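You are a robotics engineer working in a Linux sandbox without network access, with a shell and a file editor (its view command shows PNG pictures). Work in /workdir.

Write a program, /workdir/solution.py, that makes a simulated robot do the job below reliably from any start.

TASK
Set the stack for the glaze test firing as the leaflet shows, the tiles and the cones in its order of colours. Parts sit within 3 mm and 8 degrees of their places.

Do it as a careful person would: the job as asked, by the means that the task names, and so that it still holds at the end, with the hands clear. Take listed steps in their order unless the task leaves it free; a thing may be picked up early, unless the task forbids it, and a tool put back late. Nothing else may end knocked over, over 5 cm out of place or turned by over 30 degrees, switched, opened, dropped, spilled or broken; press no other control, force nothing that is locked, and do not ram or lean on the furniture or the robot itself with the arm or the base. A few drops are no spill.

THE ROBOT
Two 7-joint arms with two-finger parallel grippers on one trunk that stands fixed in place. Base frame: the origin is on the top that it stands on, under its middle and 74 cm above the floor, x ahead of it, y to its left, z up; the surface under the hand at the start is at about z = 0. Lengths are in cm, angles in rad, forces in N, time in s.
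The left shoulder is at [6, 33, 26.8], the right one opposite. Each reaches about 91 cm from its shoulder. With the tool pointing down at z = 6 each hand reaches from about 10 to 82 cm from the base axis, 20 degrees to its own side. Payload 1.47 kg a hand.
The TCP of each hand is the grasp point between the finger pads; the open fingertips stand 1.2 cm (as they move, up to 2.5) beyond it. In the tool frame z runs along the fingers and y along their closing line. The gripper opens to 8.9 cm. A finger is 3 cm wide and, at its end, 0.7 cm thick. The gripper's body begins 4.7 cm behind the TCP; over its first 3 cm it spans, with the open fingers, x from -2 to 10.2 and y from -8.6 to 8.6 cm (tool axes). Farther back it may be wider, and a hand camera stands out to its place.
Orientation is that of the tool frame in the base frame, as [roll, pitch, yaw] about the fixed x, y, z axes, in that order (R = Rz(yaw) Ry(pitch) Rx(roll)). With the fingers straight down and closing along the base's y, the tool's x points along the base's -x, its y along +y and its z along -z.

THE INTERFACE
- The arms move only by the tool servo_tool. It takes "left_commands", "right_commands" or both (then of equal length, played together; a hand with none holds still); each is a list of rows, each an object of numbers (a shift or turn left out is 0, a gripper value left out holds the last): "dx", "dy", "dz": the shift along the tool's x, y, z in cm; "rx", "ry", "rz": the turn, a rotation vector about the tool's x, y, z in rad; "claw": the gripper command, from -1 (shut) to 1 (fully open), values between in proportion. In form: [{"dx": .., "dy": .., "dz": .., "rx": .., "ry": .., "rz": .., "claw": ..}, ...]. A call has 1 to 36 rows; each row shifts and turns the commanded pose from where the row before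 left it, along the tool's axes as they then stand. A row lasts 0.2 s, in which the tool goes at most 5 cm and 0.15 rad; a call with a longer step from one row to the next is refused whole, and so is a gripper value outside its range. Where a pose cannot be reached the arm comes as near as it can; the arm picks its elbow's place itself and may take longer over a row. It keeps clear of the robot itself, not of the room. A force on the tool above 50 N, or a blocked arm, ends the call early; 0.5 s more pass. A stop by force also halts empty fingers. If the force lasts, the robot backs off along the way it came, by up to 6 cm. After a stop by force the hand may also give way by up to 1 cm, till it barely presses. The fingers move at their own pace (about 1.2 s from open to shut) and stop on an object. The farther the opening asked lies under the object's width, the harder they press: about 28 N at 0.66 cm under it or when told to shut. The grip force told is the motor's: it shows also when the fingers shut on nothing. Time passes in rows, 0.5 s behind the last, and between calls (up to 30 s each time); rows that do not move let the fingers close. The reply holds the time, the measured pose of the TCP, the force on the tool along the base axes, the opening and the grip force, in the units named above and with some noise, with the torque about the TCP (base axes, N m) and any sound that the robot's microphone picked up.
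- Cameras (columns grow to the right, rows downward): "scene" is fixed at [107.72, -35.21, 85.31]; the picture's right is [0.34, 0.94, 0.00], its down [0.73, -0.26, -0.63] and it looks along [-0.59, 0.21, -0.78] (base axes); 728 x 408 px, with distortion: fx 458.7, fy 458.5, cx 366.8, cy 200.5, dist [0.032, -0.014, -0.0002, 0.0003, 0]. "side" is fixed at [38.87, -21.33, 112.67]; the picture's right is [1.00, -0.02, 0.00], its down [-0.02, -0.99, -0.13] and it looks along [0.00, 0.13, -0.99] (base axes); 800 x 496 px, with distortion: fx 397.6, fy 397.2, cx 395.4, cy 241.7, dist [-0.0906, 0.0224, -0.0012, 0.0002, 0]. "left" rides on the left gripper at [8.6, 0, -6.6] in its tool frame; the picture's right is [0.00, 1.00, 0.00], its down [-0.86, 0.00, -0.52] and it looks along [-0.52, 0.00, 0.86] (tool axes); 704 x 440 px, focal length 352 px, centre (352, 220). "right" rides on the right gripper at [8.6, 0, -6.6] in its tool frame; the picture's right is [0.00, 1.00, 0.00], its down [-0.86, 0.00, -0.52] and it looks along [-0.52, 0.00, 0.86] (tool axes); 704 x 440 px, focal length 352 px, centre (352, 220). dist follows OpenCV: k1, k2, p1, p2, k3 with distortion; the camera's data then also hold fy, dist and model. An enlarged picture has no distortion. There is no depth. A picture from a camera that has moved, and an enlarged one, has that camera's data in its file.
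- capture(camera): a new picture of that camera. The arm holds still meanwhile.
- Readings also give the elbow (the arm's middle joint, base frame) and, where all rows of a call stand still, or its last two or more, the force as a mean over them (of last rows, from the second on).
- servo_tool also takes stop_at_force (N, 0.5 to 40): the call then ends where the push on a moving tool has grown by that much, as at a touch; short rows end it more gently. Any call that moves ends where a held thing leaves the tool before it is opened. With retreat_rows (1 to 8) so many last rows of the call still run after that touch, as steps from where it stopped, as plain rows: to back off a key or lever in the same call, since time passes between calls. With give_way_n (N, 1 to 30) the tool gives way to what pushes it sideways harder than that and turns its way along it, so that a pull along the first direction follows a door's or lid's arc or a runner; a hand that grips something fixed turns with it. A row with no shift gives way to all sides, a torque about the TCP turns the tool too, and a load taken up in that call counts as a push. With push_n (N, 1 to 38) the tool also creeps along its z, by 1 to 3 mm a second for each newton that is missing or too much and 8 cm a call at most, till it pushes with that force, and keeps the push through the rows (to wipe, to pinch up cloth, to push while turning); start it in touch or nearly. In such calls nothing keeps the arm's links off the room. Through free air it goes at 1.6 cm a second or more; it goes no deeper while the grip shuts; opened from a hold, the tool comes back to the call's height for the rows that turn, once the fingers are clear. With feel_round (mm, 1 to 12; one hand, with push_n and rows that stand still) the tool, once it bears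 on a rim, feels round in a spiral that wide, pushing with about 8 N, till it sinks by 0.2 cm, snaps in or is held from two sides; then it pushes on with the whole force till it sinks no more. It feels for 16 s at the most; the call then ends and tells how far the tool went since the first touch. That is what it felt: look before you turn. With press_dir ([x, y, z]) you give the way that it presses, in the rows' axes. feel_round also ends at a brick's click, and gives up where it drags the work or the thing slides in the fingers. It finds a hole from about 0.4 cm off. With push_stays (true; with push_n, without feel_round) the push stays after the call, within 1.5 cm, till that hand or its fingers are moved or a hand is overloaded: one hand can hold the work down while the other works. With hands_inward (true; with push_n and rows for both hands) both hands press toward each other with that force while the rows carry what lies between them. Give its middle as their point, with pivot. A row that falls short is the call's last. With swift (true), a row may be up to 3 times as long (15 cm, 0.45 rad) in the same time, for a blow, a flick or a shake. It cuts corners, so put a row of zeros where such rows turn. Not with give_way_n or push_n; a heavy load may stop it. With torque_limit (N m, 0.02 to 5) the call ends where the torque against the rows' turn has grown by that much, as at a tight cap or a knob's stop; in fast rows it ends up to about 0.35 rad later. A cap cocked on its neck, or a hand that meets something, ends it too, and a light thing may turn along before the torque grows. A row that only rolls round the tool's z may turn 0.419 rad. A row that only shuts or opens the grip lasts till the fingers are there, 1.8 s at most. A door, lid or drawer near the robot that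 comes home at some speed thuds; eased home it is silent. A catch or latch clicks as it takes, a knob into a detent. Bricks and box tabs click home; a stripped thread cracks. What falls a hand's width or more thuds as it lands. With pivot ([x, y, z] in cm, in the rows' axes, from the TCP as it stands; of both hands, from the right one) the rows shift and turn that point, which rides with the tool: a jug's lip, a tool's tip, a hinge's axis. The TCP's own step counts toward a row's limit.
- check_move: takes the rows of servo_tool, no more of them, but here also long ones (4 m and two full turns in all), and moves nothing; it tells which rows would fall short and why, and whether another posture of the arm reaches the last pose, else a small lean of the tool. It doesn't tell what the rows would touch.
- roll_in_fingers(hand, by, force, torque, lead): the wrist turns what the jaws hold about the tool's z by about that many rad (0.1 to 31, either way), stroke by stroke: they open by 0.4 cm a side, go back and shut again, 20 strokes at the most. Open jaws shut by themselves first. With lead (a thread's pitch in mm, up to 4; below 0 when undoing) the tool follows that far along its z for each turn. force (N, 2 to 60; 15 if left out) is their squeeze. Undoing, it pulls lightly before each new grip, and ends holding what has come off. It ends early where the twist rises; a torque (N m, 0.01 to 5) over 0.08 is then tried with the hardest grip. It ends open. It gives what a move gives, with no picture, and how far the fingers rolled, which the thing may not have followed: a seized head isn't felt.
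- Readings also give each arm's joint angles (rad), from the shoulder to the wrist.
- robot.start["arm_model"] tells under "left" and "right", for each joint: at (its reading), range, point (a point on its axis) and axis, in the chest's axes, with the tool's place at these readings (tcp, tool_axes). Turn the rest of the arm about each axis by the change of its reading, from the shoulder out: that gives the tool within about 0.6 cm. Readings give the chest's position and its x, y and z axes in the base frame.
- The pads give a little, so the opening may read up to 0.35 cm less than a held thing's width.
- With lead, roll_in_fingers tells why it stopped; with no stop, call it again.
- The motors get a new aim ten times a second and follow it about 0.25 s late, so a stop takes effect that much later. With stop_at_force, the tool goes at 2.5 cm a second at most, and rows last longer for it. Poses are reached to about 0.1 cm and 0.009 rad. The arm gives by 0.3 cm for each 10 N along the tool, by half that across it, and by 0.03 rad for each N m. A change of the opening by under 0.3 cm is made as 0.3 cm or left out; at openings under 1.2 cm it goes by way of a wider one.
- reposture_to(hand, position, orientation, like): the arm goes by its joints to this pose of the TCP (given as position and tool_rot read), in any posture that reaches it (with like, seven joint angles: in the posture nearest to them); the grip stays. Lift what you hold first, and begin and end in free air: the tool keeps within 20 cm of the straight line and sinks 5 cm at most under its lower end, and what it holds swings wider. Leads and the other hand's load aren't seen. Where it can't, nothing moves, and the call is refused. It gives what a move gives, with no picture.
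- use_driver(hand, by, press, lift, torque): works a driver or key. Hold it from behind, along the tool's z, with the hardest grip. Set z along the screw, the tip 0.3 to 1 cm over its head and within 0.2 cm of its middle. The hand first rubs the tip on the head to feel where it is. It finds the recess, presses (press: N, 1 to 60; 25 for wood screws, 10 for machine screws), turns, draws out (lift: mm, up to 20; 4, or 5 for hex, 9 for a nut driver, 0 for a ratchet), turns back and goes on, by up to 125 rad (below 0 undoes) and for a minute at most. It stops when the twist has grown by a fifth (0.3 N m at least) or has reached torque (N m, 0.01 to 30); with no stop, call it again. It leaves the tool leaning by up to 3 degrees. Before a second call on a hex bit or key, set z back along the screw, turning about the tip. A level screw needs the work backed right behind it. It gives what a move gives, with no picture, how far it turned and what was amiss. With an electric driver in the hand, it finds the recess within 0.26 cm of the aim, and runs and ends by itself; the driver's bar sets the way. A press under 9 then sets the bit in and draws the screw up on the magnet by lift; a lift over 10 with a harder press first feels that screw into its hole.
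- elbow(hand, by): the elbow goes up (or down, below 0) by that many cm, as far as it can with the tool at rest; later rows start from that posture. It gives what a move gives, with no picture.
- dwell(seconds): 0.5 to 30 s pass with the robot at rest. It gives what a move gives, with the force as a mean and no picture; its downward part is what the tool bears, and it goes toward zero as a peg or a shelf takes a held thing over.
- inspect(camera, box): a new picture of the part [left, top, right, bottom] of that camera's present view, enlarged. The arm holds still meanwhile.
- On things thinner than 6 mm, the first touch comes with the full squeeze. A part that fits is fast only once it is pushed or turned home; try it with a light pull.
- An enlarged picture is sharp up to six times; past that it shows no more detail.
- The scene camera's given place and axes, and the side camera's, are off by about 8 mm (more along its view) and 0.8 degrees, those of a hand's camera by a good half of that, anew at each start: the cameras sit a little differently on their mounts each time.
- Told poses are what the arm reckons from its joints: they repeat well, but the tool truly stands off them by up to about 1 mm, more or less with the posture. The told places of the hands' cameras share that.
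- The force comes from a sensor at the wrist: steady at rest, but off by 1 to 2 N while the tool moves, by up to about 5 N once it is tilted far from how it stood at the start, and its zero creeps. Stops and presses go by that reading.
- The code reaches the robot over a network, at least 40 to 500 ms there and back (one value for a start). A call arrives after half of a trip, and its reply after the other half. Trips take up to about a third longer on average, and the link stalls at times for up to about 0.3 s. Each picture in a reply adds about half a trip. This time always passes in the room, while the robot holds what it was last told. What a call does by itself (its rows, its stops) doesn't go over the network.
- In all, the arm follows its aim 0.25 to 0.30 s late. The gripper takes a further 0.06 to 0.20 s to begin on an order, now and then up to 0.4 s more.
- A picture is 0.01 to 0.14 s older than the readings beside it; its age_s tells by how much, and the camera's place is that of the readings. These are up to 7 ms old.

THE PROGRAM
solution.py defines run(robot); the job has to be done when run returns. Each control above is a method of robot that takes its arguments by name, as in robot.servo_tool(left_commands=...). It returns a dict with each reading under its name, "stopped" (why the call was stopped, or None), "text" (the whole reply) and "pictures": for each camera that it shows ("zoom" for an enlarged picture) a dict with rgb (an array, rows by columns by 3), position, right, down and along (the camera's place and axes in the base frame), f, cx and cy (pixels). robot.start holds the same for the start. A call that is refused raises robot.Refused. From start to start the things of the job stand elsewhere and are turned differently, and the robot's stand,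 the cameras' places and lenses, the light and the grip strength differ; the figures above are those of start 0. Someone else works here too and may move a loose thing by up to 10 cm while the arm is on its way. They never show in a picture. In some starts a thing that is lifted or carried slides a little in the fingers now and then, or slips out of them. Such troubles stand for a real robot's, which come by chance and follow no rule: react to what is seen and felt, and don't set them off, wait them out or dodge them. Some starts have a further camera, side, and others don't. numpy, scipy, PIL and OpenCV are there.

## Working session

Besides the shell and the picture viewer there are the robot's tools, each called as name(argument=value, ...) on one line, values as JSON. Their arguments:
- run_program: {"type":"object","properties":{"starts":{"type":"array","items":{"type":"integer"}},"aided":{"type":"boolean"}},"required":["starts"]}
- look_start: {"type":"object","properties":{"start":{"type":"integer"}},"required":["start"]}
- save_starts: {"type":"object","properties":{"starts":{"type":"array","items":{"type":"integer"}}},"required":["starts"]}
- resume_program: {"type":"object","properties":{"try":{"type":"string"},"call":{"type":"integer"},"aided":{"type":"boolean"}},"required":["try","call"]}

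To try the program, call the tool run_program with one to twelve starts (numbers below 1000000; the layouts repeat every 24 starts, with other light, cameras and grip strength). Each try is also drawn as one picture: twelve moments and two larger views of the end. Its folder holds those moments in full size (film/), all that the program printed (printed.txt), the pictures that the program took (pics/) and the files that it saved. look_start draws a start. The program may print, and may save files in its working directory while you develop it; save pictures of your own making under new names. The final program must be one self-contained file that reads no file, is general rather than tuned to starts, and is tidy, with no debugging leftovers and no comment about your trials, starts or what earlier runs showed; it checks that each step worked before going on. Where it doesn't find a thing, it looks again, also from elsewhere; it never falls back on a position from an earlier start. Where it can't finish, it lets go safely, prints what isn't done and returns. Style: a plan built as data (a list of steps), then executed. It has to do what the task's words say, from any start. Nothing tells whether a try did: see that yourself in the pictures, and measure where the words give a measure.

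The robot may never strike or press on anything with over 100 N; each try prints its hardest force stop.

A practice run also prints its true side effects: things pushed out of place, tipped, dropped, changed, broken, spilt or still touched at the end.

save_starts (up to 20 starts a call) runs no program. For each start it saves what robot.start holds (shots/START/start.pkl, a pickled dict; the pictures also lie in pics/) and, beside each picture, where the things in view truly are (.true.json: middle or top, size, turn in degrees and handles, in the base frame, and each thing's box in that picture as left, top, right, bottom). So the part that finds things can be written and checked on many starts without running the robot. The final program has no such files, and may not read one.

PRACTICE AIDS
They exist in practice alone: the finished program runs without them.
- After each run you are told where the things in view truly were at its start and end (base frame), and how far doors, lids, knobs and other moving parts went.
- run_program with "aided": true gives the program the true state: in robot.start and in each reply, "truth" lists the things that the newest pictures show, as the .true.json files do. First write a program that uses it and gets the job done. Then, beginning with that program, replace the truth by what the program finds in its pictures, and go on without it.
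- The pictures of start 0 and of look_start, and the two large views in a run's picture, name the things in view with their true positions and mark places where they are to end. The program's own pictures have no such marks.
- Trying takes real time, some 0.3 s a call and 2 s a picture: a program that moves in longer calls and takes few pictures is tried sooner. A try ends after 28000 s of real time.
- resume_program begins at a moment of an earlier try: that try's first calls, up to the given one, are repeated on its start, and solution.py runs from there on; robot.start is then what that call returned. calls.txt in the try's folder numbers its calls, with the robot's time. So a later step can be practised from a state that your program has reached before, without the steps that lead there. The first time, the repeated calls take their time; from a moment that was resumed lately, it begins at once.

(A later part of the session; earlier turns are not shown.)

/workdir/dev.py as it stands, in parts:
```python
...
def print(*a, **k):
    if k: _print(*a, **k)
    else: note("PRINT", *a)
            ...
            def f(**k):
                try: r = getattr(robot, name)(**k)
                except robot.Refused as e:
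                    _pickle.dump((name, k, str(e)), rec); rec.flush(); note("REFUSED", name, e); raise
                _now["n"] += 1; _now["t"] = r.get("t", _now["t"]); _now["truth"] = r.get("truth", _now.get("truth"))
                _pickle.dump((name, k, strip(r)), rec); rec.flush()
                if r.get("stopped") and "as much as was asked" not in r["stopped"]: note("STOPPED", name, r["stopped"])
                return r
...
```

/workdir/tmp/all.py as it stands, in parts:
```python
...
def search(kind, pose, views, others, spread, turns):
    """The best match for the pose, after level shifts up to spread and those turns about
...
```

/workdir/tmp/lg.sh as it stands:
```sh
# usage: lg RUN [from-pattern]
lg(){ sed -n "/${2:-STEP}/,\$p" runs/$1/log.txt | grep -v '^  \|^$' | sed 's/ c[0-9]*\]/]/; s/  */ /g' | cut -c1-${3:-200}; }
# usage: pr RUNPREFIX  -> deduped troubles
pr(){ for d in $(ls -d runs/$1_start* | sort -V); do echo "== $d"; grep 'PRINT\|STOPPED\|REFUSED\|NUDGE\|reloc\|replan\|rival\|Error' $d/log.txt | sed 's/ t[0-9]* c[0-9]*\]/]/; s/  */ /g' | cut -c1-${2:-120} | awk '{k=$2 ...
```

run_program(starts=[12,13,14,15,16,17,18,19,20,21,22,23], aided=true)

```text
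start 12: the program ran to its end; ended at 599 s after 349 calls; force stops 0; side effects: ks top is still touched; picture: runs/018_start12/film.png
truly, at the start (base frame, cm): marked bottom shelf middle [35.2, 0.0, 0.8], turned 89.0 degrees; spigot prop middle [30.7, 38.7, 3.0], turned -128.0 degrees; prop extension middle [14.0, -4.4, 1.4], turned -172.0 degrees; spigot prop middle [19.5, 32.6, 3.0], turned -14.0 degrees; prop extension middle [24.8, 50.4, 1.4], turned 109.0 degrees; spigot prop middle [55.9, 35.0, 3.0], turned 66.0 degrees; prop extension middle [22.4, 9.0, 1.4], turned -84.0 degrees; slotted tile setter middle [19.6, 16.5, 1.0], turned -178.0 degrees; blue trial tile middle [42.9, 23.6, 3.6], turned -83.0 degrees; green trial tile middle [43.6, 17.9, 3.6], turned -83.0 degrees; red trial tile middle [42.2, 29.4, 3.6], turned -83.0 degrees; thin top shelf middle [36.9, -25.3, 3.3], turned -100.0 degrees; cone plaque middle [26.3, -51.6, 0.8], turned -176.0 degrees; yellow witness cone middle [12.0, -40.7, 3.0], turned 111.0 degrees; pink witness cone middle [10.7, -11.6, 3.0], turned -151.0 degrees; grey witness cone middle [21.7, -12.8, 3.0], turned 6.0 degrees
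truly, at the end (base frame, cm): marked bottom shelf middle [35.2, 0.0, 0.8], turned 89.0 degrees; spigot prop middle [41.6, 8.3, 4.6], turned -114.0 degrees; prop extension middle [41.3, -8.2, 8.0], turned 157.0 degrees; spigot prop middle [29.1, 0.2, 4.6], turned 30.0 degrees; prop extension middle [41.7, 8.3, 8.0], turned 108.0 degrees; spigot prop middle [41.3, -8.2, 4.6], turned -10.0 degrees; prop extension middle [29.1, 0.3, 8.0], turned -85.0 degrees; slotted tile setter middle [35.4, 0.0, 2.6], turned -91.0 degrees; blue trial tile middle [35.3, -4.9, 5.2], turned -91.0 degrees; green trial tile middle [35.4, 0.1, 5.2], turned -91.0 degrees; red trial tile middle [35.5, 4.9, 5.2], turned -91.0 degrees; thin top shelf middle [27.0, 0.0, 19.7], turned -77.0 degrees; cone plaque middle [26.3, -51.6, 0.8], turned -176.0 degrees; yellow witness cone middle [12.0, -40.7, 3.0], turned 111.0 degrees; pink witness cone middle [10.7, -11.6, 3.0], turned -151.0 degrees; grey witness cone middle [21.7, -12.8, 3.0], turned 6.0 degrees
<run_path>.Stuck: the top shelf could not be set
sim 599 real 1172 cpu 101 calls 309

start 13: the program ran to its end; ended at 763 s after 423 calls; force stops 0; side effects: none; picture: runs/018_start13/film.png
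truly, at the start (base frame, cm): marked bottom shelf middle [45.9, 3.8, 0.8], turned 90.0 degrees; spigot prop middle [55.7, -18.6, 3.0], turned 21.0 degrees; prop extension middle [21.3, 6.0, 1.4], turned 44.0 degrees; spigot prop middle [29.9, -18.1, 3.0], turned -158.0 degrees; prop extension middle [3.8, -7.6, 1.4], turned -103.0 degrees; spigot prop middle [13.1, -10.6, 3.0], turned 24.0 degrees; prop extension middle [19.9, -4.0, 1.4], turned -162.0 degrees; slotted tile setter middle [30.0, 11.7, 1.0], turned 77.0 degrees; blue trial tile middle [15.1, 16.3, 3.6], turned 0.0 degrees; green trial tile middle [20.9, 16.3, 3.6], turned 0.0 degrees; red trial tile middle [9.3, 16.3, 3.6], turned 0.0 degrees; thin top shelf middle [68.0, 5.7, 3.3], turned -6.0 degrees; cone plaque middle [42.2, -14.0, 0.8], turned 9.0 degrees; yellow witness cone middle [66.4, -25.2, 3.0], turned 68.0 degrees; pink witness cone middle [63.3, -19.9, 3.0], turned 81.0 degrees; grey witness cone middle [84.0, 3.5, 3.0], turned 14.0 degrees
truly, at the end (base frame, cm): marked bottom shelf middle [45.9, 3.8, 0.8], turned 90.0 degrees; spigot prop middle [52.2, -4.5, 4.6], turned 37.0 degrees; prop extension middle [39.7, 3.9, 8.0], turned 14.0 degrees; spigot prop middle [39.7, 3.9, 4.6], turned -127.0 degrees; prop extension middle [52.1, 12.2, 8.0], turned -164.0 degrees; spigot prop middle [52.1, 12.1, 4.6], turned 129.0 degrees; prop extension middle [52.3, -4.5, 8.0], turned 108.0 degrees; slotted tile setter middle [46.1, 3.9, 2.6], turned 91.0 degrees; blue trial tile middle [46.2, -1.0, 5.2], turned 91.0 degrees; green trial tile middle [46.1, 3.9, 5.2], turned 91.0 degrees; red trial tile middle [46.1, 8.9, 5.2], turned 91.0 degrees; thin top shelf middle [45.9, 3.8, 9.9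], turned 90.0 degrees; cone plaque middle [49.5, 1.7, 11.1], turned 91.0 degrees; yellow witness cone middle [49.6, -1.4, 13.9], turned 91.0 degrees; pink witness cone middle [49.6, 1.8, 13.9], turned 91.0 degrees; grey witness cone middle [49.9, 5.1, 13.9], turned -29.0 degrees
sim 763 real 1575 cpu 123 calls 423

start 14: the program ran to its end; ended at 841 s after 460 calls; force stops 0; side effects: none; picture: runs/018_start14/film.png
truly, at the start (base frame, cm): marked bottom shelf middle [57.7, -7.7, 0.8], turned -77.0 degrees; spigot prop middle [41.4, -11.3, 3.0], turned 109.0 degrees; prop extension middle [51.5, 15.7, 1.4], turned -152.0 degrees; spigot prop middle [30.1, 6.2, 3.0], turned 90.0 degrees; prop extension middle [35.2, 22.1, 1.4], turned -67.0 degrees; spigot prop middle [21.3, -9.7, 3.0], turned -119.0 degrees; prop extension middle [26.9, -0.5, 1.4], turned 74.0 degrees; slotted tile setter middle [19.7, 22.7, 1.0], turned 106.0 degrees; blue trial tile middle [35.5, 14.5, 3.6], turned 0.0 degrees; green trial tile middle [41.3, 14.5, 3.6], turned 0.0 degrees; red trial tile middle [29.7, 14.5, 3.6], turned 0.0 degrees; thin top shelf middle [88.9, 7.9, 3.3], turned -5.0 degrees; cone plaque middle [61.3, 16.0, 0.8], turned 143.0 degrees; yellow witness cone middle [86.1, -19.4, 3.0], turned 56.0 degrees; pink witness cone middle [71.3, -21.2, 3.0], turned -90.0 degrees; grey witness cone middle [72.3, 5.4, 3.0], turned -118.0 degrees
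truly, at the end (base frame, cm): marked bottom shelf middle [57.7, -7.7, 0.8], turned -77.0 degrees; spigot prop middle [63.9, -6.3, 4.6], turned 61.0 degrees; prop extension middle [63.9, -6.3, 8.0], turned -153.0 degrees; spigot prop middle [49.8, -1.0, 4.6], turned 60.0 degrees; prop extension middle [53.5, -17.3, 8.0], turned -121.0 degrees; spigot prop middle [53.5, -17.2, 4.6], turned -47.0 degrees; prop extension middle [49.8, -0.9, 8.0], turned 42.0 degrees; slotted tile setter middle [57.5, -7.7, 2.6], turned 102.0 degrees; blue trial tile middle [56.4, -2.9, 5.2], turned -77.0 degrees; green trial tile middle [57.5, -7.7, 5.2], turned -77.0 degrees; red trial tile middle [58.6, -12.4, 5.2], turned -78.0 degrees; thin top shelf middle [57.7, -7.6, 9.9], turned -78.0 degrees; cone plaque middle [53.7, -6.6, 11.1], turned -77.0 degrees; yellow witness cone middle [52.5, -3.4, 13.9], turned 42.0 degrees; pink witness cone middle [53.6, -6.5, 13.9], turned -77.0 degrees; grey witness cone middle [54.1, -10.1, 13.9], turned 164.0 degrees
sim 840 real 1660 cpu 109 calls 460

start 15: the program ran to its end; ended at 809 s after 417 calls; force stops 0; side effects: none; picture: runs/018_start15/film.png
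truly, at the start (base frame, cm): marked bottom shelf middle [33.8, 1.4, 0.8], turned 178.0 degrees; spigot prop middle [24.1, 16.0, 3.0], turned 129.0 degrees; prop extension middle [32.9, 48.7, 1.4], turned -155.0 degrees; spigot prop middle [30.7, 29.8, 3.0], turned 96.0 degrees; prop extension middle [15.5, 9.1, 1.4], turned -113.0 degrees; spigot prop middle [23.8, 30.9, 3.0], turned 85.0 degrees; prop extension middle [56.0, 19.7, 1.4], turned -158.0 degrees; slotted tile setter middle [37.6, 25.9, 1.0], turned -84.0 degrees; blue trial tile middle [45.7, 22.4, 3.6], turned -95.0 degrees; green trial tile middle [45.3, 16.6, 3.6], turned -95.0 degrees; red trial tile middle [46.2, 28.1, 3.6], turned -95.0 degrees; thin top shelf middle [35.3, -22.5, 3.3], turned -93.0 degrees; cone plaque middle [5.9, -14.3, 0.8], turned 128.0 degrees; yellow witness cone middle [16.1, -39.1, 3.0], turned 69.0 degrees; pink witness cone middle [18.1, -24.5, 3.0], turned -123.0 degrees; grey witness cone middle [24.4, -46.4, 3.0], turned -92.0 degrees
truly, at the end (base frame, cm): marked bottom shelf middle [33.8, 1.4, 0.8], turned 178.0 degrees; spigot prop middle [33.7, -4.8, 4.6], turned 142.0 degrees; prop extension middle [25.6, 7.7, 8.0], turned 144.0 degrees; spigot prop middle [42.2, 7.5, 4.6], turned 80.0 degrees; prop extension middle [33.7, -4.8, 8.0], turned -145.0 degrees; spigot prop middle [25.7, 7.7, 4.6], turned 113.0 degrees; prop extension middle [42.2, 7.5, 8.0], turned 171.0 degrees; slotted tile setter middle [33.8, 1.5, 2.6], turned -2.0 degrees; blue trial tile middle [38.7, 1.3, 5.2], turned 178.0 degrees; green trial tile middle [33.8, 1.5, 5.2], turned 178.0 degrees; red trial tile middle [28.9, 1.7, 5.2], turned 178.0 degrees; thin top shelf middle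 [33.9, 1.4, 9.9], turned 179.0 degrees; cone plaque middle [35.8, 4.9, 11.1], turned 178.0 degrees; yellow witness cone middle [38.9, 5.2, 13.9], turned 58.0 degrees; pink witness cone middle [35.9, 5.0, 13.9], turned 178.0 degrees; grey witness cone middle [32.8, 5.5, 13.9], turned -62.0 degrees
sim 808 real 1556 cpu 105 calls 416

start 16: the program ran to its end; ended at 1338 s after 644 calls; force stops 0; side effects: none; picture: runs/018_start16/film.png
truly, at the start (base frame, cm): marked bottom shelf middle [60.8, -0.6, 0.8], turned 1.0 degrees; spigot prop middle [40.5, -9.7, 3.0], turned -176.0 degrees; prop extension middle [55.5, -13.9, 1.4], turned 100.0 degrees; spigot prop middle [25.6, -15.2, 3.0], turned 11.0 degrees; prop extension middle [50.1, -19.9, 1.4], turned -56.0 degrees; spigot prop middle [20.6, 3.2, 3.0], turned -139.0 degrees; prop extension middle [42.6, -17.0, 1.4], turned -126.0 degrees; slotted tile setter middle [40.6, -3.3, 1.0], turned 1.0 degrees; blue trial tile middle [40.0, 13.6, 3.6], turned 2.0 degrees; green trial tile middle [45.8, 13.8, 3.6], turned 2.0 degrees; red trial tile middle [34.2, 13.3, 3.6], turned 2.0 degrees; thin top shelf middle [88.0, 4.8, 3.3], turned 1.0 degrees; cone plaque middle [65.3, 12.5, 0.8], turned 6.0 degrees; yellow witness cone middle [76.3, -20.4, 3.0], turned -41.0 degrees; pink witness cone middle [89.1, -16.9, 3.0], turned 52.0 degrees; grey witness cone middle [56.5, -20.7, 3.0], turned 91.0 degrees
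truly, at the end (base frame, cm): marked bottom shelf middle [60.8, -0.6, 0.8], turned 1.0 degrees; spigot prop middle [60.7, 5.6, 4.6], turned -131.0 degrees; prop extension middle [60.7, 5.6, 8.0], turned 131.0 degrees; spigot prop middle [52.6, -6.9, 4.6], turned 56.0 degrees; prop extension middle [52.6, -6.9, 8.0], turned -26.0 degrees; spigot prop middle [69.2, -6.6, 4.6], turned 106.0 degrees; prop extension middle [69.3, -6.6, 8.0], turned -66.0 degrees; slotted tile setter middle [60.9, -0.8, 2.6], turned 1.0 degrees; blue trial tile middle [56.0, -0.9, 5.2], turned 1.0 degrees; green trial tile middle [60.8, -0.8, 5.2], turned 1.0 degrees; red trial tile middle [65.8, -0.8, 5.2], turned 1.0 degrees; thin top shelf middle [60.9, -0.3, 9.9], turned 1.0 degrees; cone plaque middle [58.9, -3.9, 11.1], turned 1.0 degrees; yellow witness cone middle [55.6, -4.0, 13.9], turned 1.0 degrees; pink witness cone middle [59.1, -4.2, 13.9], turned -119.0 degrees; grey witness cone middle [61.8, -4.3, 13.9], turned 120.0 degrees
<run_path>.Stuck: the pink cone could not be set
sim 1337 real 2677 cpu 167 calls 639

start 17: the program ran to its end; ended at 914 s after 515 calls; force stops 0; side effects: none; picture: runs/018_start17/film.png
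truly, at the start (base frame, cm): marked bottom shelf middle [34.2, -3.4, 0.8], turned -175.0 degrees; spigot prop middle [15.6, -14.0, 3.0], turned -15.0 degrees; prop extension middle [51.3, 35.6, 1.4], turned 160.0 degrees; spigot prop middle [20.1, 19.7, 3.0], turned -105.0 degrees; prop extension middle [19.4, 11.5, 1.4], turned -112.0 degrees; spigot prop middle [26.6, 40.5, 3.0], turned -160.0 degrees; prop extension middle [31.3, 29.8, 1.4], turned 91.0 degrees; slotted tile setter middle [38.1, 20.3, 1.0], turned -77.0 degrees; blue trial tile middle [46.3, 17.9, 3.6], turned -86.0 degrees; green trial tile middle [46.7, 12.1, 3.6], turned -86.0 degrees; red trial tile middle [45.9, 23.7, 3.6], turned -86.0 degrees; thin top shelf middle [37.5, -31.5, 3.3], turned -90.0 degrees; cone plaque middle [32.8, -52.3, 0.8], turned -156.0 degrees; yellow witness cone middle [4.8, -17.1, 3.0], turned 105.0 degrees; pink witness cone middle [32.7, -16.6, 3.0], turned 106.0 degrees; grey witness cone middle [22.4, -21.5, 3.0], turned -174.0 degrees
truly, at the end (base frame, cm): marked bottom shelf middle [34.2, -3.4, 0.8], turned -175.0 degrees; spigot prop middle [34.9, -9.5, 4.6], turned -10.0 degrees; prop extension middle [25.5, 2.1, 8.0], turned 136.0 degrees; spigot prop middle [41.9, 3.8, 4.6], turned -55.0 degrees; prop extension middle [34.9, -9.5, 8.0], turned -91.0 degrees; spigot prop middle [25.4, 2.1, 4.6], turned -124.0 degrees; prop extension middle [41.9, 3.8, 8.0], turned 66.0 degrees; slotted tile setter middle [34.1, -3.2, 2.6], turned 6.0 degrees; blue trial tile middle [39.0, -2.7, 5.2], turned -174.0 degrees; green trial tile middle [34.1, -3.2, 5.2], turned -174.0 degrees; red trial tile middle [29.2, -3.7, 5.2], turned -174.0 degrees; thin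 top shelf middle [34.3, -3.4, 9.9], turned -174.0 degrees; cone plaque middle [35.7, 0.4, 11.1], turned -175.0 degrees; yellow witness cone middle [39.1, 1.0, 13.9], turned -55.0 degrees; pink witness cone middle [35.8, 0.4, 13.9], turned -174.0 degrees; grey witness cone middle [32.5, 0.1, 13.9], turned -175.0 degrees
sim 914 real 1902 cpu 138 calls 515

start 18: the program ran to its end; ended at 327 s after 188 calls; force stops 0; side effects: none; picture: runs/018_start18/film.png
truly, at the start (base frame, cm): marked bottom shelf middle [52.8, 4.2, 0.8], turned 4.0 degrees; spigot prop middle [34.8, -19.4, 3.0], turned 56.0 degrees; prop extension middle [9.3, 9.8, 1.4], turned -153.0 degrees; spigot prop middle [7.7, -8.4, 3.0], turned -153.0 degrees; prop extension middle [19.1, -4.0, 1.4], turned -46.0 degrees; spigot prop middle [25.2, 25.1, 3.0], turned 56.0 degrees; prop extension middle [16.1, -16.9, 1.4], turned 13.0 degrees; slotted tile setter middle [26.0, 4.7, 1.0], turned 18.0 degrees; blue trial tile middle [26.4, 13.6, 3.6], turned -7.0 degrees; green trial tile middle [32.2, 12.8, 3.6], turned -7.0 degrees; red trial tile middle [20.7, 14.3, 3.6], turned -7.0 degrees; thin top shelf middle [77.5, 9.1, 3.3], turned -4.0 degrees; cone plaque middle [67.6, -18.8, 0.8], turned -46.0 degrees; yellow witness cone middle [71.5, -30.0, 3.0], turned -175.0 degrees; pink witness cone middle [88.4, -14.0, 3.0], turned 161.0 degrees; grey witness cone middle [72.6, -7.5, 3.0], turned 35.0 degrees
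truly, at the end (base frame, cm): marked bottom shelf middle [52.8, 4.2, 0.8], turned 4.0 degrees; spigot prop middle [34.8, -19.4, 3.0], turned 56.0 degrees; prop extension middle [9.3, 9.8, 1.4], turned -153.0 degrees; spigot prop middle [7.7, -8.4, 3.0], turned -153.0 degrees; prop extension middle [19.1, -4.0, 1.4], turned -46.0 degrees; spigot prop middle [27.2, 29.5, 1.5], turned -15.0 degrees; prop extension middle [16.1, -16.9, 1.4], turned 13.0 degrees; slotted tile setter middle [52.8, 4.1, 2.6], turned 5.0 degrees; blue trial tile middle [48.0, 3.6, 5.2], turned 5.0 degrees; green trial tile middle [52.8, 4.1, 5.2], turned 5.0 degrees; red trial tile middle [57.7, 4.4, 5.2], turned 5.0 degrees; thin top shelf middle [77.5, 9.1, 3.3], turned -4.0 degrees; cone plaque middle [67.6, -18.8, 0.8], turned -46.0 degrees; yellow witness cone middle [71.5, -30.0, 3.0], turned -175.0 degrees; pink witness cone middle [88.4, -14.0, 3.0], turned 161.0 degrees; grey witness cone middle [72.6, -7.5, 3.0], turned 35.0 degrees
<run_path>.Stuck: the prop 1 could not be set
sim 327 real 685 cpu 110 calls 188

start 19: the program ran to its end; ended at 553 s after 293 calls; force stops 0; side effects: none; picture: runs/018_start19/film.png
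truly, at the start (base frame, cm): marked bottom shelf middle [49.2, 7.3, 0.8], turned 0.0 degrees; spigot prop middle [30.9, 0.6, 3.0], turned 104.0 degrees; prop extension middle [17.1, -2.8, 1.4], turned -8.0 degrees; spigot prop middle [22.3, 31.7, 3.0], turned -6.0 degrees; prop extension middle [2.7, -11.4, 1.4], turned 179.0 degrees; spigot prop middle [17.5, -8.0, 3.0], turned 79.0 degrees; prop extension middle [28.2, 22.9, 1.4], turned 76.0 degrees; slotted tile setter middle [17.0, 5.5, 1.0], turned 162.0 degrees; blue trial tile middle [24.5, 15.3, 3.6], turned -1.0 degrees; green trial tile middle [30.3, 15.2, 3.6], turned -1.0 degrees; red trial tile middle [18.7, 15.5, 3.6], turned -1.0 degrees; thin top shelf middle [79.1, 7.1, 3.3], turned -17.0 degrees; cone plaque middle [64.4, -25.0, 0.8], turned -57.0 degrees; yellow witness cone middle [64.6, -3.8, 3.0], turned -92.0 degrees; pink witness cone middle [53.3, -19.1, 3.0], turned -173.0 degrees; grey witness cone middle [68.8, -12.8, 3.0], turned 81.0 degrees
truly, at the end (base frame, cm): marked bottom shelf middle [49.2, 7.3, 0.8], turned 0.0 degrees; spigot prop middle [49.3, 13.5, 4.6], turned 86.0 degrees; prop extension middle [41.1, 1.1, 8.0], turned -52.0 degrees; spigot prop middle [57.5, 1.2, 4.6], turned -20.0 degrees; prop extension middle [57.4, 1.2, 8.0], turned 29.0 degrees; spigot prop middle [41.1, 1.1, 4.6], turned 169.0 degrees; prop extension middle [49.3, 13.5, 8.0], turned 60.0 degrees; slotted tile setter middle [49.3, 7.1, 2.6], turned -180.0 degrees; blue trial tile middle [44.4, 7.1, 5.2], turned 0.0 degrees; green trial tile middle [49.3, 7.0, 5.2], turned 0.0 degrees; red trial tile middle [54.2, 7.1, 5.2], turned 0.0 degrees; thin top shelf middle [79.1, 7.1, 3.3],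 turned -17.0 degrees; cone plaque middle [64.4, -25.0, 0.8], turned -57.0 degrees; yellow witness cone middle [64.6, -3.8, 3.0], turned -92.0 degrees; pink witness cone middle [53.3, -19.1, 3.0], turned -173.0 degrees; grey witness cone middle [68.8, -12.8, 3.0], turned 81.0 degrees
<run_path>.Stuck: the prop 3 could not be set
sim 552 real 1079 cpu 84 calls 293

start 20: the program ran to its end; ended at 449 s after 244 calls; force stops 0; side effects: none; picture: runs/018_start20/film.png
truly, at the start (base frame, cm): marked bottom shelf middle [30.4, 9.0, 0.8], turned -92.0 degrees; spigot prop middle [14.2, -0.2, 3.0], turned -168.0 degrees; prop extension middle [39.3, 48.7, 1.4], turned 17.0 degrees; spigot prop middle [46.2, 2.2, 3.0], turned -50.0 degrees; prop extension middle [43.9, 32.6, 1.4], turned 0.0 degrees; spigot prop middle [13.4, 43.0, 3.0], turned 40.0 degrees; prop extension middle [17.2, 30.8, 1.4], turned -172.0 degrees; slotted tile setter middle [26.3, 49.3, 1.0], turned -61.0 degrees; blue trial tile middle [36.7, 33.4, 3.6], turned -85.0 degrees; green trial tile middle [37.2, 27.7, 3.6], turned -85.0 degrees; red trial tile middle [36.2, 39.2, 3.6], turned -85.0 degrees; thin top shelf middle [38.6, -22.4, 3.3], turned -87.0 degrees; cone plaque middle [37.7, -38.2, 0.8], turned 161.0 degrees; yellow witness cone middle [22.9, -43.4, 3.0], turned 117.0 degrees; pink witness cone middle [32.3, -5.0, 3.0], turned 13.0 degrees; grey witness cone middle [18.2, -23.4, 3.0], turned 96.0 degrees
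truly, at the end (base frame, cm): marked bottom shelf middle [30.4, 9.0, 0.8], turned -92.0 degrees; spigot prop middle [24.8, 17.6, 4.6], turned 144.0 degrees; prop extension middle [23.9, 1.0, 8.0], turned -60.0 degrees; spigot prop middle [36.6, 8.7, 4.6], turned -67.0 degrees; prop extension middle [36.6, 8.7, 8.0], turned -32.0 degrees; spigot prop middle [23.9, 1.0, 4.6], turned 8.0 degrees; prop extension middle [24.8, 17.7, 8.0], turned -159.0 degrees; slotted tile setter middle [30.1, 9.0, 2.6], turned -93.0 degrees; blue trial tile middle [30.4, 13.9, 5.2], turned -92.0 degrees; green trial tile middle [30.2, 9.0, 5.2], turned -93.0 degrees; red trial tile middle [29.9, 4.1, 5.2], turned -93.0 degrees; thin top shelf middle [38.6, -22.4, 3.3], turned -87.0 degrees; cone plaque middle [37.7, -38.2, 0.8], turned 161.0 degrees; yellow witness cone middle [22.9, -43.4, 3.0], turned 117.0 degrees; pink witness cone middle [32.3, -5.0, 3.0], turned 13.0 degrees; grey witness cone middle [18.2, -23.4, 3.0], turned 96.0 degrees
<run_path>.Stuck: the prop 3 could not be set
sim 448 real 868 cpu 74 calls 244

start 21: the program ran to its end; ended at 955 s after 468 calls; force stops 0; side effects: none; picture: runs/018_start21/film.png
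truly, at the start (base frame, cm): marked bottom shelf middle [40.0, 0.5, 0.8], turned 0.0 degrees; spigot prop middle [39.5, -14.4, 3.0], turned 48.0 degrees; prop extension middle [14.8, -4.1, 1.4], turned 153.0 degrees; spigot prop middle [30.5, -25.0, 3.0], turned 52.0 degrees; prop extension middle [-3.9, -11.1, 1.4], turned 76.0 degrees; spigot prop middle [24.8, -0.7, 3.0], turned 13.0 degrees; prop extension middle [4.2, -8.4, 1.4], turned 138.0 degrees; slotted tile setter middle [2.3, -19.8, 1.0], turned 8.0 degrees; blue trial tile middle [14.2, 10.9, 3.6], turned 8.0 degrees; green trial tile middle [20.0, 11.7, 3.6], turned 8.0 degrees; red trial tile middle [8.5, 10.0, 3.6], turned 8.0 degrees; thin top shelf middle [67.8, 7.6, 3.3], turned -17.0 degrees; cone plaque middle [47.1, -27.2, 0.8], turned -75.0 degrees; yellow witness cone middle [34.9, -12.1, 3.0], turned -2.0 degrees; pink witness cone middle [49.7, 15.5, 3.0], turned 80.0 degrees; grey witness cone middle [82.6, 5.0, 3.0], turned -16.0 degrees
truly, at the end (base frame, cm): marked bottom shelf middle [40.0, 0.5, 0.8], turned 0.0 degrees; spigot prop middle [31.9, -5.8, 4.6], turned 63.0 degrees; prop extension middle [40.0, 6.6, 8.0], turned 153.0 degrees; spigot prop middle [48.3, -5.8, 4.6], turned 96.0 degrees; prop extension middle [48.3, -5.8, 8.0], turned -14.0 degrees; spigot prop middle [40.0, 6.6, 4.6], turned -18.0 degrees; prop extension middle [31.9, -5.8, 8.0], turned 76.0 degrees; slotted tile setter middle [40.0, 0.2, 2.6], turned 180.0 degrees; blue trial tile middle [35.1, 0.2, 5.2], turned 0.0 degrees; green trial tile middle [40.0, 0.2, 5.2], turned 0.0 degrees; red trial tile middle [44.9, 0.2, 5.2], turned 0.0 degrees; thin top shelf middle [40.1, 0.5, 9.9], turned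 0.0 degrees; cone plaque middle [38.1, -3.2, 11.1], turned -1.0 degrees; yellow witness cone middle [34.9, -3.1, 13.9], turned -1.0 degrees; pink witness cone middle [37.9, -3.5, 13.9], turned 119.0 degrees; grey witness cone middle [41.3, -3.3, 13.9], turned -1.0 degrees
sim 954 real 1912 cpu 134 calls 468

start 22: the program ran to its end; ended at 496 s after 230 calls; force stops 0; side effects: none; picture: runs/018_start22/film.png
truly, at the start (base frame, cm): marked bottom shelf middle [34.6, 9.4, 0.8], turned -93.0 degrees; spigot prop middle [20.9, 13.4, 3.0], turned 1.0 degrees; prop extension middle [16.2, 38.2, 1.4], turned 178.0 degrees; spigot prop middle [27.9, 32.4, 3.0], turned -149.0 degrees; prop extension middle [20.2, 22.3, 1.4], turned -74.0 degrees; spigot prop middle [33.2, 51.3, 3.0], turned 147.0 degrees; prop extension middle [41.1, 48.6, 1.4], turned 81.0 degrees; slotted tile setter middle [36.4, 33.0, 1.0], turned -110.0 degrees; blue trial tile middle [48.6, 32.5, 3.6], turned -92.0 degrees; green trial tile middle [48.4, 26.7, 3.6], turned -92.0 degrees; red trial tile middle [48.8, 38.3, 3.6], turned -92.0 degrees; thin top shelf middle [38.2, -16.6, 3.3], turned -105.0 degrees; cone plaque middle [46.9, -31.2, 0.8], turned 60.0 degrees; yellow witness cone middle [9.6, -20.2, 3.0], turned -45.0 degrees; pink witness cone middle [22.5, -1.0, 3.0], turned -84.0 degrees; grey witness cone middle [15.5, -9.2, 3.0], turned -54.0 degrees
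truly, at the end (base frame, cm): marked bottom shelf middle [34.6, 9.4, 0.8], turned -93.0 degrees; spigot prop middle [40.8, 9.0, 4.6], turned -3.0 degrees; prop extension middle [29.0, 17.9, 8.0], turned -154.0 degrees; spigot prop middle [29.0, 17.9, 4.6], turned -137.0 degrees; prop extension middle [40.8, 8.9, 8.0], turned 13.0 degrees; spigot prop middle [27.9, 1.5, 4.6], turned 86.0 degrees; prop extension middle [41.1, 48.6, 1.4], turned 81.0 degrees; slotted tile setter middle [34.5, 9.4, 2.6], turned -94.0 degrees; blue trial tile middle [34.8, 14.2, 5.2], turned -93.0 degrees; green trial tile middle [34.5, 9.4, 5.2], turned -94.0 degrees; red trial tile middle [34.2, 4.5, 5.2], turned -94.0 degrees; thin top shelf middle [38.2, -16.6, 3.3], turned -105.0 degrees; cone plaque middle [46.9, -31.2, 0.8], turned 60.0 degrees; yellow witness cone middle [9.6, -20.2, 3.0], turned -45.0 degrees; pink witness cone middle [22.5, -1.0, 3.0], turned -84.0 degrees; grey witness cone middle [15.5, -9.2, 3.0], turned -54.0 degrees
<run_path>.Stuck: the prop 2 could not be set
sim 495 real 971 cpu 71 calls 228

start 23: the program ran to its end; ended at 755 s after 364 calls; force stops 0; side effects: ks top is still touched; picture: runs/018_start23/film.png
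truly, at the start (base frame, cm): marked bottom shelf middle [37.2, -21.0, 0.8], turned -46.0 degrees; spigot prop middle [19.0, -26.7, 3.0], turned 70.0 degrees; prop extension middle [9.1, -6.8, 1.4], turned -41.0 degrees; spigot prop middle [2.8, 12.5, 3.0], turned 108.0 degrees; prop extension middle [2.0, -12.0, 1.4], turned -118.0 degrees; spigot prop middle [15.6, -15.9, 3.0], turned -58.0 degrees; prop extension middle [29.8, 18.7, 1.4], turned 156.0 degrees; slotted tile setter middle [19.1, -6.4, 1.0], turned -42.0 degrees; blue trial tile middle [22.8, 0.9, 3.6], turned -57.0 degrees; green trial tile middle [25.9, -4.0, 3.6], turned -57.0 degrees; red trial tile middle [19.7, 5.8, 3.6], turned -57.0 degrees; thin top shelf middle [60.6, -35.3, 3.3], turned -43.0 degrees; cone plaque middle [72.1, -48.0, 0.8], turned 36.0 degrees; yellow witness cone middle [40.7, -39.6, 3.0], turned -75.0 degrees; pink witness cone middle [33.1, -34.7, 3.0], turned -46.0 degrees; grey witness cone middle [42.3, -55.7, 3.0], turned 29.0 degrees
truly, at the end (base frame, cm): marked bottom shelf middle [37.2, -21.0, 0.8], turned -46.0 degrees; spigot prop middle [41.7, -16.6, 4.6], turned -20.0 degrees; prop extension middle [41.7, -16.7, 8.0], turned -27.0 degrees; spigot prop middle [38.7, -31.3, 4.6], turned -163.0 degrees; prop extension middle [27.2, -19.3, 8.0], turned -74.0 degrees; spigot prop middle [27.1, -19.3, 4.6], turned -73.0 degrees; prop extension middle [38.7, -31.3, 8.0], turned 20.0 degrees; slotted tile setter middle [37.2, -21.1, 2.6], turned -45.0 degrees; blue trial tile middle [33.7, -17.7, 5.2], turned -45.0 degrees; green trial tile middle [37.2, -21.2, 5.2], turned -45.0 degrees; red trial tile middle [40.6, -24.6, 5.2], turned -45.0 degrees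; thin top shelf middle [50.2, -29.6, 32.1], turned 22.0 degrees; cone plaque middle [72.1, -48.0, 0.8], turned 36.0 degrees; yellow witness cone middle [40.7, -39.6, 3.0], turned -75.0 degrees; pink witness cone middle [33.1, -34.7, 3.0], turned -46.0 degrees; grey witness cone middle [42.3, -55.7, 3.0], turned 29.0 degrees
<run_path>.Stuck: the top shelf could not be set
sim 755 real 1492 cpu 204 calls 336
```

```bash
cd /workdir
. tmp/lg.sh; pr 018 110 5
```

```text
== runs/018_start12
[270] PRINT prop 1: no way to reach the prop 1.
[270] PRINT prop 2: no way to reach the prop 2.
[281] REFUSED reposture_to it found no way there; nothing moved
[285] PRINT top shelf: the right arm does not get there.
== runs/018_start13
[263] PRINT top shelf: the free hand gets no view of the shelf.
== runs/018_start14
[57] NUDGE setter 0.21 right 3
[165] STOPPED servo_tool stopped in row 8 (right hand): the held thing left the tool; the commanded pose is no
[165] PRINT prop 2: the right hand was stopped: stopped in row 8 (right hand): the held thing left the tool; t
[167] PRINT prop 2: the prop has slipped out of the fingers.
[183] relocated prop [-18.9 6.5 -11.1] 1.0 ERR[ 0.08 0.08 -0.08] 0.0
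== runs/018_start15
[271] REFUSED reposture_to it found no way there; nothing moved
[382] rival 0.55 196 [-0.02 0.02] 
[395] NUDGE cup 0.19 left 1
== runs/018_start16
[159] rival 0.83 31 [-8.84 -4.32] ERR[-0.05 -0.07 -0.08] 0.0
[159] replan 9.836453923281184 0.0 0.7060387157671255
[288] STOPPED servo_tool stopped in row 7 (left hand): the held thing left the tool; the commanded pose is now
[288] PRINT top shelf: the left hand was stopped: stopped in row 7 (left hand): the held thing left the tool; 
[291] PRINT top shelf: the plaque has slipped out of the fingers.
== runs/018_start17
[59] NUDGE setter 0.2 left 3
[74] NUDGE setter 0.16 left 3
[221] rival 0.59 100 [-0.02 -0.06] ERR[-0.02 -0.26 0. ] 0.0
[261] PRINT prop 2: no way to reach the prop 2.
[425] NUDGE plaque 0.37 right 4
== runs/018_start18
[140] STOPPED servo_tool stopped in row 11 (right hand): the held thing left the tool; the commanded pose is n
[140] PRINT prop 1: the right hand was stopped: stopped in row 11 (right hand): the held thing left the tool; 
[142] PRINT prop 1: the prop has slipped out of the fingers.
[149] relocated prop [ 3.9 13.4 -5.8] 0.0 ERR[32.55 -8.14 3.63] 0.0
[154] PRINT prop 1: the prop is not where it was.
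== runs/018_start19
[128] STOPPED servo_tool stopped in row 9 (right hand): the held thing left the tool; the commanded pose is no
[128] PRINT prop 1: the right hand was stopped: stopped in row 9 (right hand): the held thing left the tool; t
[131] PRINT prop 1: the prop has slipped out of the fingers.
[155] relocated prop [-18.4 -12.8 -11.1] 1.0 ERR[-0.06 -0.02 -0.08] 0.0
[220] NUDGE prop 3 0.24 left 1
== runs/018_start20
[168] NUDGE prop 3 0.18 right 2
[244] PRINT prop 2: no way to reach the prop 2.
[244] PRINT prop 3: no way to reach the prop 3.
== runs/018_start21
[44] PRINT setter: the right hand falls short.
[256] PRINT prop 2: no way to reach the prop 2.
[270] PRINT top shelf: no clear way for the right arm.
[276] PRINT top shelf: the free hand gets no view of the shelf.
[416] rival 0.39 198 [-0.19 0.35] 
== runs/018_start22
[1] REFUSED reposture_to it found no way there; nothing moved
[177] NUDGE prop 3 0.18 right 1
[228] PRINT prop 2: no way to reach the prop 2.
== runs/018_start23
[75] REFUSED reposture_to it found no way there; nothing moved
[79] PRINT blue tile: the right arm does not get there.
[250] PRINT extension 3: the right arm does not get there.
[264] PRINT extension 3: no clear way for the right arm.
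[321] PRINT top shelf: the free hand gets no view of the shelf.
```

```bash
cd /workdir && f(){ awk -v a=$2 -v b=$3 '{n=substr($1,2)+0} n>=a&&n<=b' runs/$1/log.txt | sed 's/ t[0-9]* c[0-9]*\]/]/; s/  */ /g' | cut -c1-${4:-130}; }; declare -f f | sed 's/^f /rng /' >> tmp/lg.sh; . tmp/lg.sh; rng 018_start18 138 165 | grep -v cover | head -16; echo; rng 018_start19 126 156 | grep -v cover| head -12; echo; rng 018_start16 286 315 | grep -v cover | head -12
```

```text
[138] gripped 3.0 21.2 [-0.05 -0.02 -0.02] [0.3, 0.2, 0.5]
[139] memorise 0.6 103 [-0.01 0.02 -0.01] [-0. -0. -0.] ERR[-0.04 0.07 -0.07] 0.0
[140] STOPPED servo_tool stopped in row 11 (right hand): the held thing left the tool; the commanded pose is now the measured one
[140] PRINT prop 1: the right hand was stopped: stopped in row 11 (right hand): the held thing left the tool; the commanded pose i
[140] put right 2 1 
[142] PRINT prop 1: the prop has slipped out of the fingers.
[149] prop [(57.0, 22.0, 0.93)]
[149] relocated prop [ 3.9 13.4 -5.8] 0.0 ERR[32.55 -8.14 3.63] 0.0
[149] STEP prop left 17 direct
[150] make way right [19.] [49.]
[154] track prop 0.19 0.28 135 [-0.19 0.96] ERR[32.41 -6.88 3.66] 0.0
[154] prop []
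[154] PRINT prop 1: the prop is not where it was.
[160] prop []

[126] gripped 2.96 21.9 [ 0. 0.01 -0.05] [-0.3, 0.6, -0.1]
[127] memorise 0.62 102 [-0. -0.02 -0.01] [-0.002 0. -0. ] ERR[-0.05 0.05 -0.02] 0.0
[128] STOPPED servo_tool stopped in row 9 (right hand): the held thing left the tool; the commanded pose is now the measured one
[128] PRINT prop 1: the right hand was stopped: stopped in row 9 (right hand): the held thing left the tool; the commanded pose is
[128] put right 1 2 
[131] PRINT prop 1: the prop has slipped out of the fingers.
[140] prop []
[155] prop [(31.0, 1.0, 1.53), (31.0, 1.0, 0.95)]
[155] relocated prop [-18.4 -12.8 -11.1] 1.0 ERR[-0.06 -0.02 -0.08] 0.0
[155] STEP prop right 2 direct
[156] make way left [19.] [21.]

[286] gripped 3.6 25.9 [-0.01 -0.01 -0.06] [0.1, 0.1, 0.3]
[287] memorise 0.72 174 [ 0.03 -0.03 0.04] [-0.002 0. 0.001] ERR[-0.02 0.01 0.01] 0.1
[288] STOPPED servo_tool stopped in row 7 (left hand): the held thing left the tool; the commanded pose is now the measured one
[288] PRINT top shelf: the left hand was stopped: stopped in row 7 (left hand): the held thing left the tool; the commanded pose i
[288] put left 6 2 table
[291] PRINT top shelf: the plaque has slipped out of the fingers.
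[298] plaque []
[309] plaque []
```

```bash
cd /workdir && . tmp/lg.sh; grep -h "CHECK" runs/018_start*/log.txt | grep pro | sed 's/.*CHECK//; s/[(),\x27]//g' | cut -c1-120;  python tmp/ev.py 018 'extension' 'spigot' | sed 's/.*| //' | cut -c1-100
```

```text
 [set 0.06 blu 0.08 gre 0.07 red 0.08 pro 0.2 pro 0.18 pro 0.11 ext 0.04 ext 0.02 ext 0.05]
 [set 0.08 blu 0.01 gre 0.06 red 0.06 pro 0.06 pro 0.12 pro 0.05 ext 0.04 ext 0.05 ext 0.04]
 [set 0.09 blu 0.05 gre 0.04 red 0.06 pro 0.14 pro 0.06 pro 0.1 ext 0.02 ext 0.01 ext 0.05]
 [set 0.06 blu 0.1 gre 0.09 red 0.06 pro 0.06 pro 0.14 pro 0.09 ext 0.02 ext 0.04 ext 0.04]
 [set 0.11 blu 0.04 gre 0.12 red 0.07 pro 0.1 pro 0.08 pro 0.03 ext 0.1 ext 0.09 ext 0.03]
 [set 0.06 blu 0.06 gre 0.03 red 0.02 pro 0.14 pro 0.2 pro 0.1 ext 0.04 ext 0.06 ext 0.04]
 [set 0.1 blu 0.09 gre 0.07 red 0.07 pro 0.06 pro 0.2 pro 0.29 ext 0.05 ext 0.03 ext 0.25]
 [set 0.14 blu 0.08 gre 0.07 red 0.02 pro 0.08 pro 0.22 pro 0.07 ext 0.06 ext 0.03 ext 0.05]
 [set 0.03 blu 0.08 gre 0.09 red 0.05 pro 0.05 pro 0.16 pro 0.06 ext 0.05 ext 0.05 ext 0.04]
exten:+0.09,-0.10 +0.21,-0.04 +0.11,-0.05
exten:+0.10,-0.00 +0.00,-0.10 +0.00,-0.00
exten:+0.03,+0.16 -0.01,+0.01 +0.01,-0.03
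exten:-0.12,-0.00 +0.12,-0.19 +0.01,+0.19
exten:+0.01,+0.00 -0.01,+0.04 -0.01,+0.05
exten:-0.17,-0.06 +0.00,-0.30 -0.01,-0.05
start18 
exten:+0.10,+0.00 +0.20,+0.00 -0.00,+0.10
exten:+0.08,+0.01 -0.10,+0.30 -0.08,-0.02
exten:+0.00,-0.10 +0.20,-0.10 -0.00,-0.10
exten:+0.07,+0.01 +0.10,+0.16 -0.06,-0.08
exten:-0.04,+0.09 +0.06,+0.12 +0.15,+0.12
```

```bash
cd /workdir && . tmp/lg.sh; for s in 17 20; do awk '/DONE extension 1/{p=1} p{print} /DONE extension 2/{exit}' runs/018_start$s/log.txt | sed 's/ t[0-9]* c[0-9]*\]/]/; s/  */ /g' | grep -v "make way\|bottom shelf\|gripped\|track\|rival\|extension \[" | cut -c1-120 | tail -n +3; done
```

```text
[224] memorise 0.48 70 [-0.02 -0.11 -0.02] [-0.001 -0. -0. ] ERR[ 0.09 -0.19 0. ] 0.0
[225] put right 2 1 
[227] in hand [0.82, 0.79, 0.79, 0.17] [-0. -0. -0.] [-0. -0. -0.] ERR[-0.05 -0.36 -0.22] 0.0
[227] memorise 0.47 68 [-0.06 0.03 -0.01] [-0.002 0. -0. ] ERR[-0.03 -0.42 -0.22] 0.0
[227] refit prop 0.75 125 [-0.14 0. ] ERR[ 0.1 -0.17 -0.07] 0.0
[227] hover 0 [0.03 0.16]
[229] in hand [0.88, 0.85, 0.85, 0.28] [ 0. 0. -0.] [ 0. 0. -0.] ERR[-0.03 -0.42 -0.18] 0.0
[229] refit prop 0.73 193 [-0. -0.01] ERR[ 0.08 -0.17 -0.07] 0.0
[229] hover 1 [-0.08 0.05]
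[230] down (0, 0) -0.17 False [-0.2, -0.4, 2.8]
[233] refit prop 0.8 42 [0.11 0.14] ERR[ 0.08 -0.22 -0.07] 0.0
[233] refit extension 0.87 86 [-0.1 0.06] ERR[ 0.04 -0.17 0. ] 0.0
[233] DONE extension 2 [0.07]
[210] memorise 0.61 74 [-0.02 0.04 -0.02] [ 0.002 -0. -0.001] ERR[-0.03 -0.03 0.01] 0.0
[211] put left 8 1 
[213] in hand [0.79, 0.78, 0.78, 0.78] [ 0. -0. 0.] [ 0. -0. -0.] ERR[-0.04 0.01 -0.03] 0.0
[213] memorise 0.68 72 [-0.06 -0.01 0.02] [-0.002 0. 0.001] ERR[-0.1 0. -0.02] 0.0
[213] refit prop 0.87 120 [0.05 0.01] ERR[-0.01 0.01 -0.07] 0.0
[213] hover 0 [-3.11 -0.79]
[215] in hand [0.92, 0.89, 0.89, 0.89] [0. 0. 0.] [-0. 0. -0.] ERR[-0.11 0.03 0.05] 0.0
[215] refit prop 0.83 229 [0.01 0.01] ERR[-0.01 0. -0.07] 0.0
[215] hover 1 [-0.01 -0.02]
[216] down (0, 0) 0.01 True [0.2, 0.3, 0.0]
[219] refit prop 0.89 35 [-0.02 0.01] ERR[-0.12 0.04 -0.07] 0.0
[219] refit extension 0.85 95 [0.09 0.06] ERR[ 0.02 -0.02 0. ] 0.0
[219] DONE extension 2 [0.15]
```

```bash
cd /workdir && cat > tmp/t43.py <<'E'
import re,glob,sys,numpy as np,collections
K=collections.defaultdict(list);out=[]
for d in sorted(glob.glob(f'/workdir/runs/{sys.argv[1]}_start*')):
    Y=collections.defaultdict(list);last=''
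    for l in open(d+'/log.txt'):
        m=re.search(r'STEP (?:\w+ )?(\w+) (left|right)',l) or re.search(r'NUDGE (\w+).* (left|right)',l)
        if m: kind,hand=m[1],m[2]
        m=re.search(r'memorise ([\d.]+) (\d+) \[(.*?)\]',l)
        if m:
            v=np.array(m[3].split(),float)
            if 'gripped' in last: Y[hand].append(v[1]);K[kind,'grip'].append((float(m[1]),*v))
            else: K[kind,'entry'].append((float(m[1]),*v))
        last=l
    out.append(' '.join('%+.2f(%.2f)'%(np.mean(y),np.std(y)) for y in Y.values()))
print(' | '.join(out))
for k,v in sorted(K.items()): v=np.array(v);print(k,len(v),'share %.2f min %.2f'%(v[:,0].mean(),v[:,0].min()),'x %+.2f(%.2f) y %+.2f(%.2f)'%(v[:,1].mean(),v[:,1].std(),v[:,2].mean(),v[:,2].std()))
E
python tmp/t43.py 018; . tmp/lg.sh; awk '/STEP pink cone/{p=1} p{print}' runs/018_start16/log.txt | sed 's/ t[0-9]* c[0-9]*\]/]/; s/  */ /g' | grep "PRINT\|STEP\|DONE\|NUDGE\|drag\|down" | cut -c1-90 | head -24
```

```text
-0.00(0.01) +0.03(0.01) | -0.01(0.01) -0.02(0.01) | +0.03(0.01) +0.07(0.02) | -0.02(0.02) +0.00(0.03) | -0.01(0.01) -0.03(0.02) | -0.11(0.03) -0.01(0.01) | +0.01(0.01) | -0.02(0.01) +0.00(0.01) | +0.03(0.01) +0.03(0.00) | -0.00(0.01) -0.03(0.05) | +0.01(0.01) +0.03(0.01) | +0.03(0.01) +0.00(0.00)
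('cone', 'entry') 21 share 0.81 min 0.55 x -0.00(0.04) y +0.00(0.01)
('cone', 'grip') 21 share 0.77 min 0.58 x -0.00(0.00) y -0.03(0.05)
('cup', 'entry') 7 share 0.59 min 0.46 x +0.00(0.04) y +0.00(0.01)
('cup', 'grip') 8 share 0.57 min 0.37 x -0.00(0.02) y -0.01(0.05)
('extension', 'entry') 32 share 0.68 min 0.47 x -0.01(0.02) y +0.00(0.01)
('extension', 'grip') 32 share 0.68 min 0.48 x -0.00(0.01) y -0.00(0.03)
('plaque', 'entry') 7 share 0.76 min 0.75 x -0.02(0.03) y +0.00(0.00)
('plaque', 'grip') 13 share 0.67 min 0.37 x +0.00(0.01) y -0.04(0.06)
('prop', 'entry') 33 share 0.63 min 0.50 x -0.02(0.04) y -0.00(0.01)
('prop', 'grip') 39 share 0.58 min 0.47 x -0.00(0.01) y +0.01(0.03)
('setter', 'entry') 12 share 0.83 min 0.76 x -0.01(0.04) y +0.00(0.01)
('setter', 'grip') 15 share 0.83 min 0.69 x +0.00(0.02) y -0.01(0.03)
('tile', 'entry') 36 share 0.78 min 0.68 x +0.00(0.03) y -0.00(0.01)
('tile', 'grip') 36 share 0.77 min 0.65 x +0.00(0.00) y +0.01(0.03)
[422] STEP pink cone right 17 [21.357 -1.407 0. ]
[439] down (0, 0) 0.02 True [-1.7, -0.4, 2.0]
[442] STEP pink cone right 5 direct
[457] down (0, 0) 0.91 True [-0.5, 0.4, 0.0]
[459] down (0.2, 0) 0.03 True [-0.5, 0.3, 0.9]
[460] drag [-0.06 -0. ]
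[463] DONE pink cone [0.23]
[463] STEP grey cone right 4 direct
[477] down (0, 0) 0.1 True [-0.6, 0.1, 1.1]
[478] drag [-0.27 -0.06]
[480] drag [-0.08 -0.04]
[483] DONE grey cone [0.22]
[489] NUDGE top shelf 0.36 left 6
[510] DONE top shelf [0.07]
[510] NUDGE plaque 0.4 right 4
[527] DONE plaque [0.13]
[527] STEP cup left 1 direct
[543] PRINT cup: the top shelf is not where it was.
[559] down (0, 0) 0.02 True [-0.1, 0.1, 0.9]
[562] DONE cup [0.5]
[562] NUDGE top shelf 0.97 right 6
[581] DONE top shelf [0.24]
[611] STEP yellow cone right 12 direct
[629] down (0, 0) 0.9 True [-0.4, -0.2, 0.9]
```

```bash
cd /workdir && . tmp/lg.sh; grep "top shelf 0\|round\|DONE top" runs/018_start16/log.txt | sed 's/ t[0-9]* c[0-9]*\]/]/; s/  */ /g; s/refit top shelf//; s/[(),\x27]//g' | cut -c1-100 | awk 'NR>=3' | awk '{n=substr($1,2)+0} n>370&&n<400||n>482&&n<565'; python tmp/ev.py 018 'top shelf|cup' 'top shelf' | grep start16
```

```text
[375] round 3 [bot 0.68 651 top 0.45 946]
[375] DONE top shelf [0.13]
[394]  0.76 114 [-0.01 0.04] ERR[ 1.33 -0.07 -0.05] -0.3
[396]  0.71 212 [-0. 0.05] ERR[ 1.33 -0.03 -0.05] -0.3
[483]  0.64 214 [-0.13 -0.04] ERR[ 1.09 -0.09 -0.05] -0.4
[489] round 3 [bot 0.91 441 top 0.53 915 pla 0.8 380 yel 0.86 198 pin 0.79 197 gre 0.81 197]
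[489] NUDGE top shelf 0.36 left 6
[510] round 3 [bot 0.72 557 top 0.5 870]
[510] DONE top shelf [0.07]
[518]  0.74 178 [-0. 0.03] ERR[ 1. -0.1 -0.05] 0.1
[520]  0.6 124 [-0. 0.03] ERR[ 1. -0.07 -0.05] -0.3
[527]  0.69 176 [ 0. -0.04] ERR[ 1. -0.11 -0.05] 0.1
[541]  0.33 164 [0.01 0.09] ERR[ 1.01 -0.02 -0.05] -0.0
[543]  0.25 254 [ 0.02 -0. ] ERR[ 1.03 -0.02 -0.05] -0.0
[556]  0.91 154 [0.03 0.14] ERR[ 0.02 -0.08 -0.05] 0.1
[558]  0.85 250 [-0. -0.02] ERR[ 0.02 -0.09 -0.05] -0.0
[562]  0.89 156 [-0.01 0.01] ERR[ 0.01 -0.08 -0.05] 0.1
[562] NUDGE top shelf 0.97 right 6
start16 top s:-1.40,+0.02 | top s:-0.90,+0.02 | cup:-0.90,+0.02 | top s:+0.10,+0.20
```

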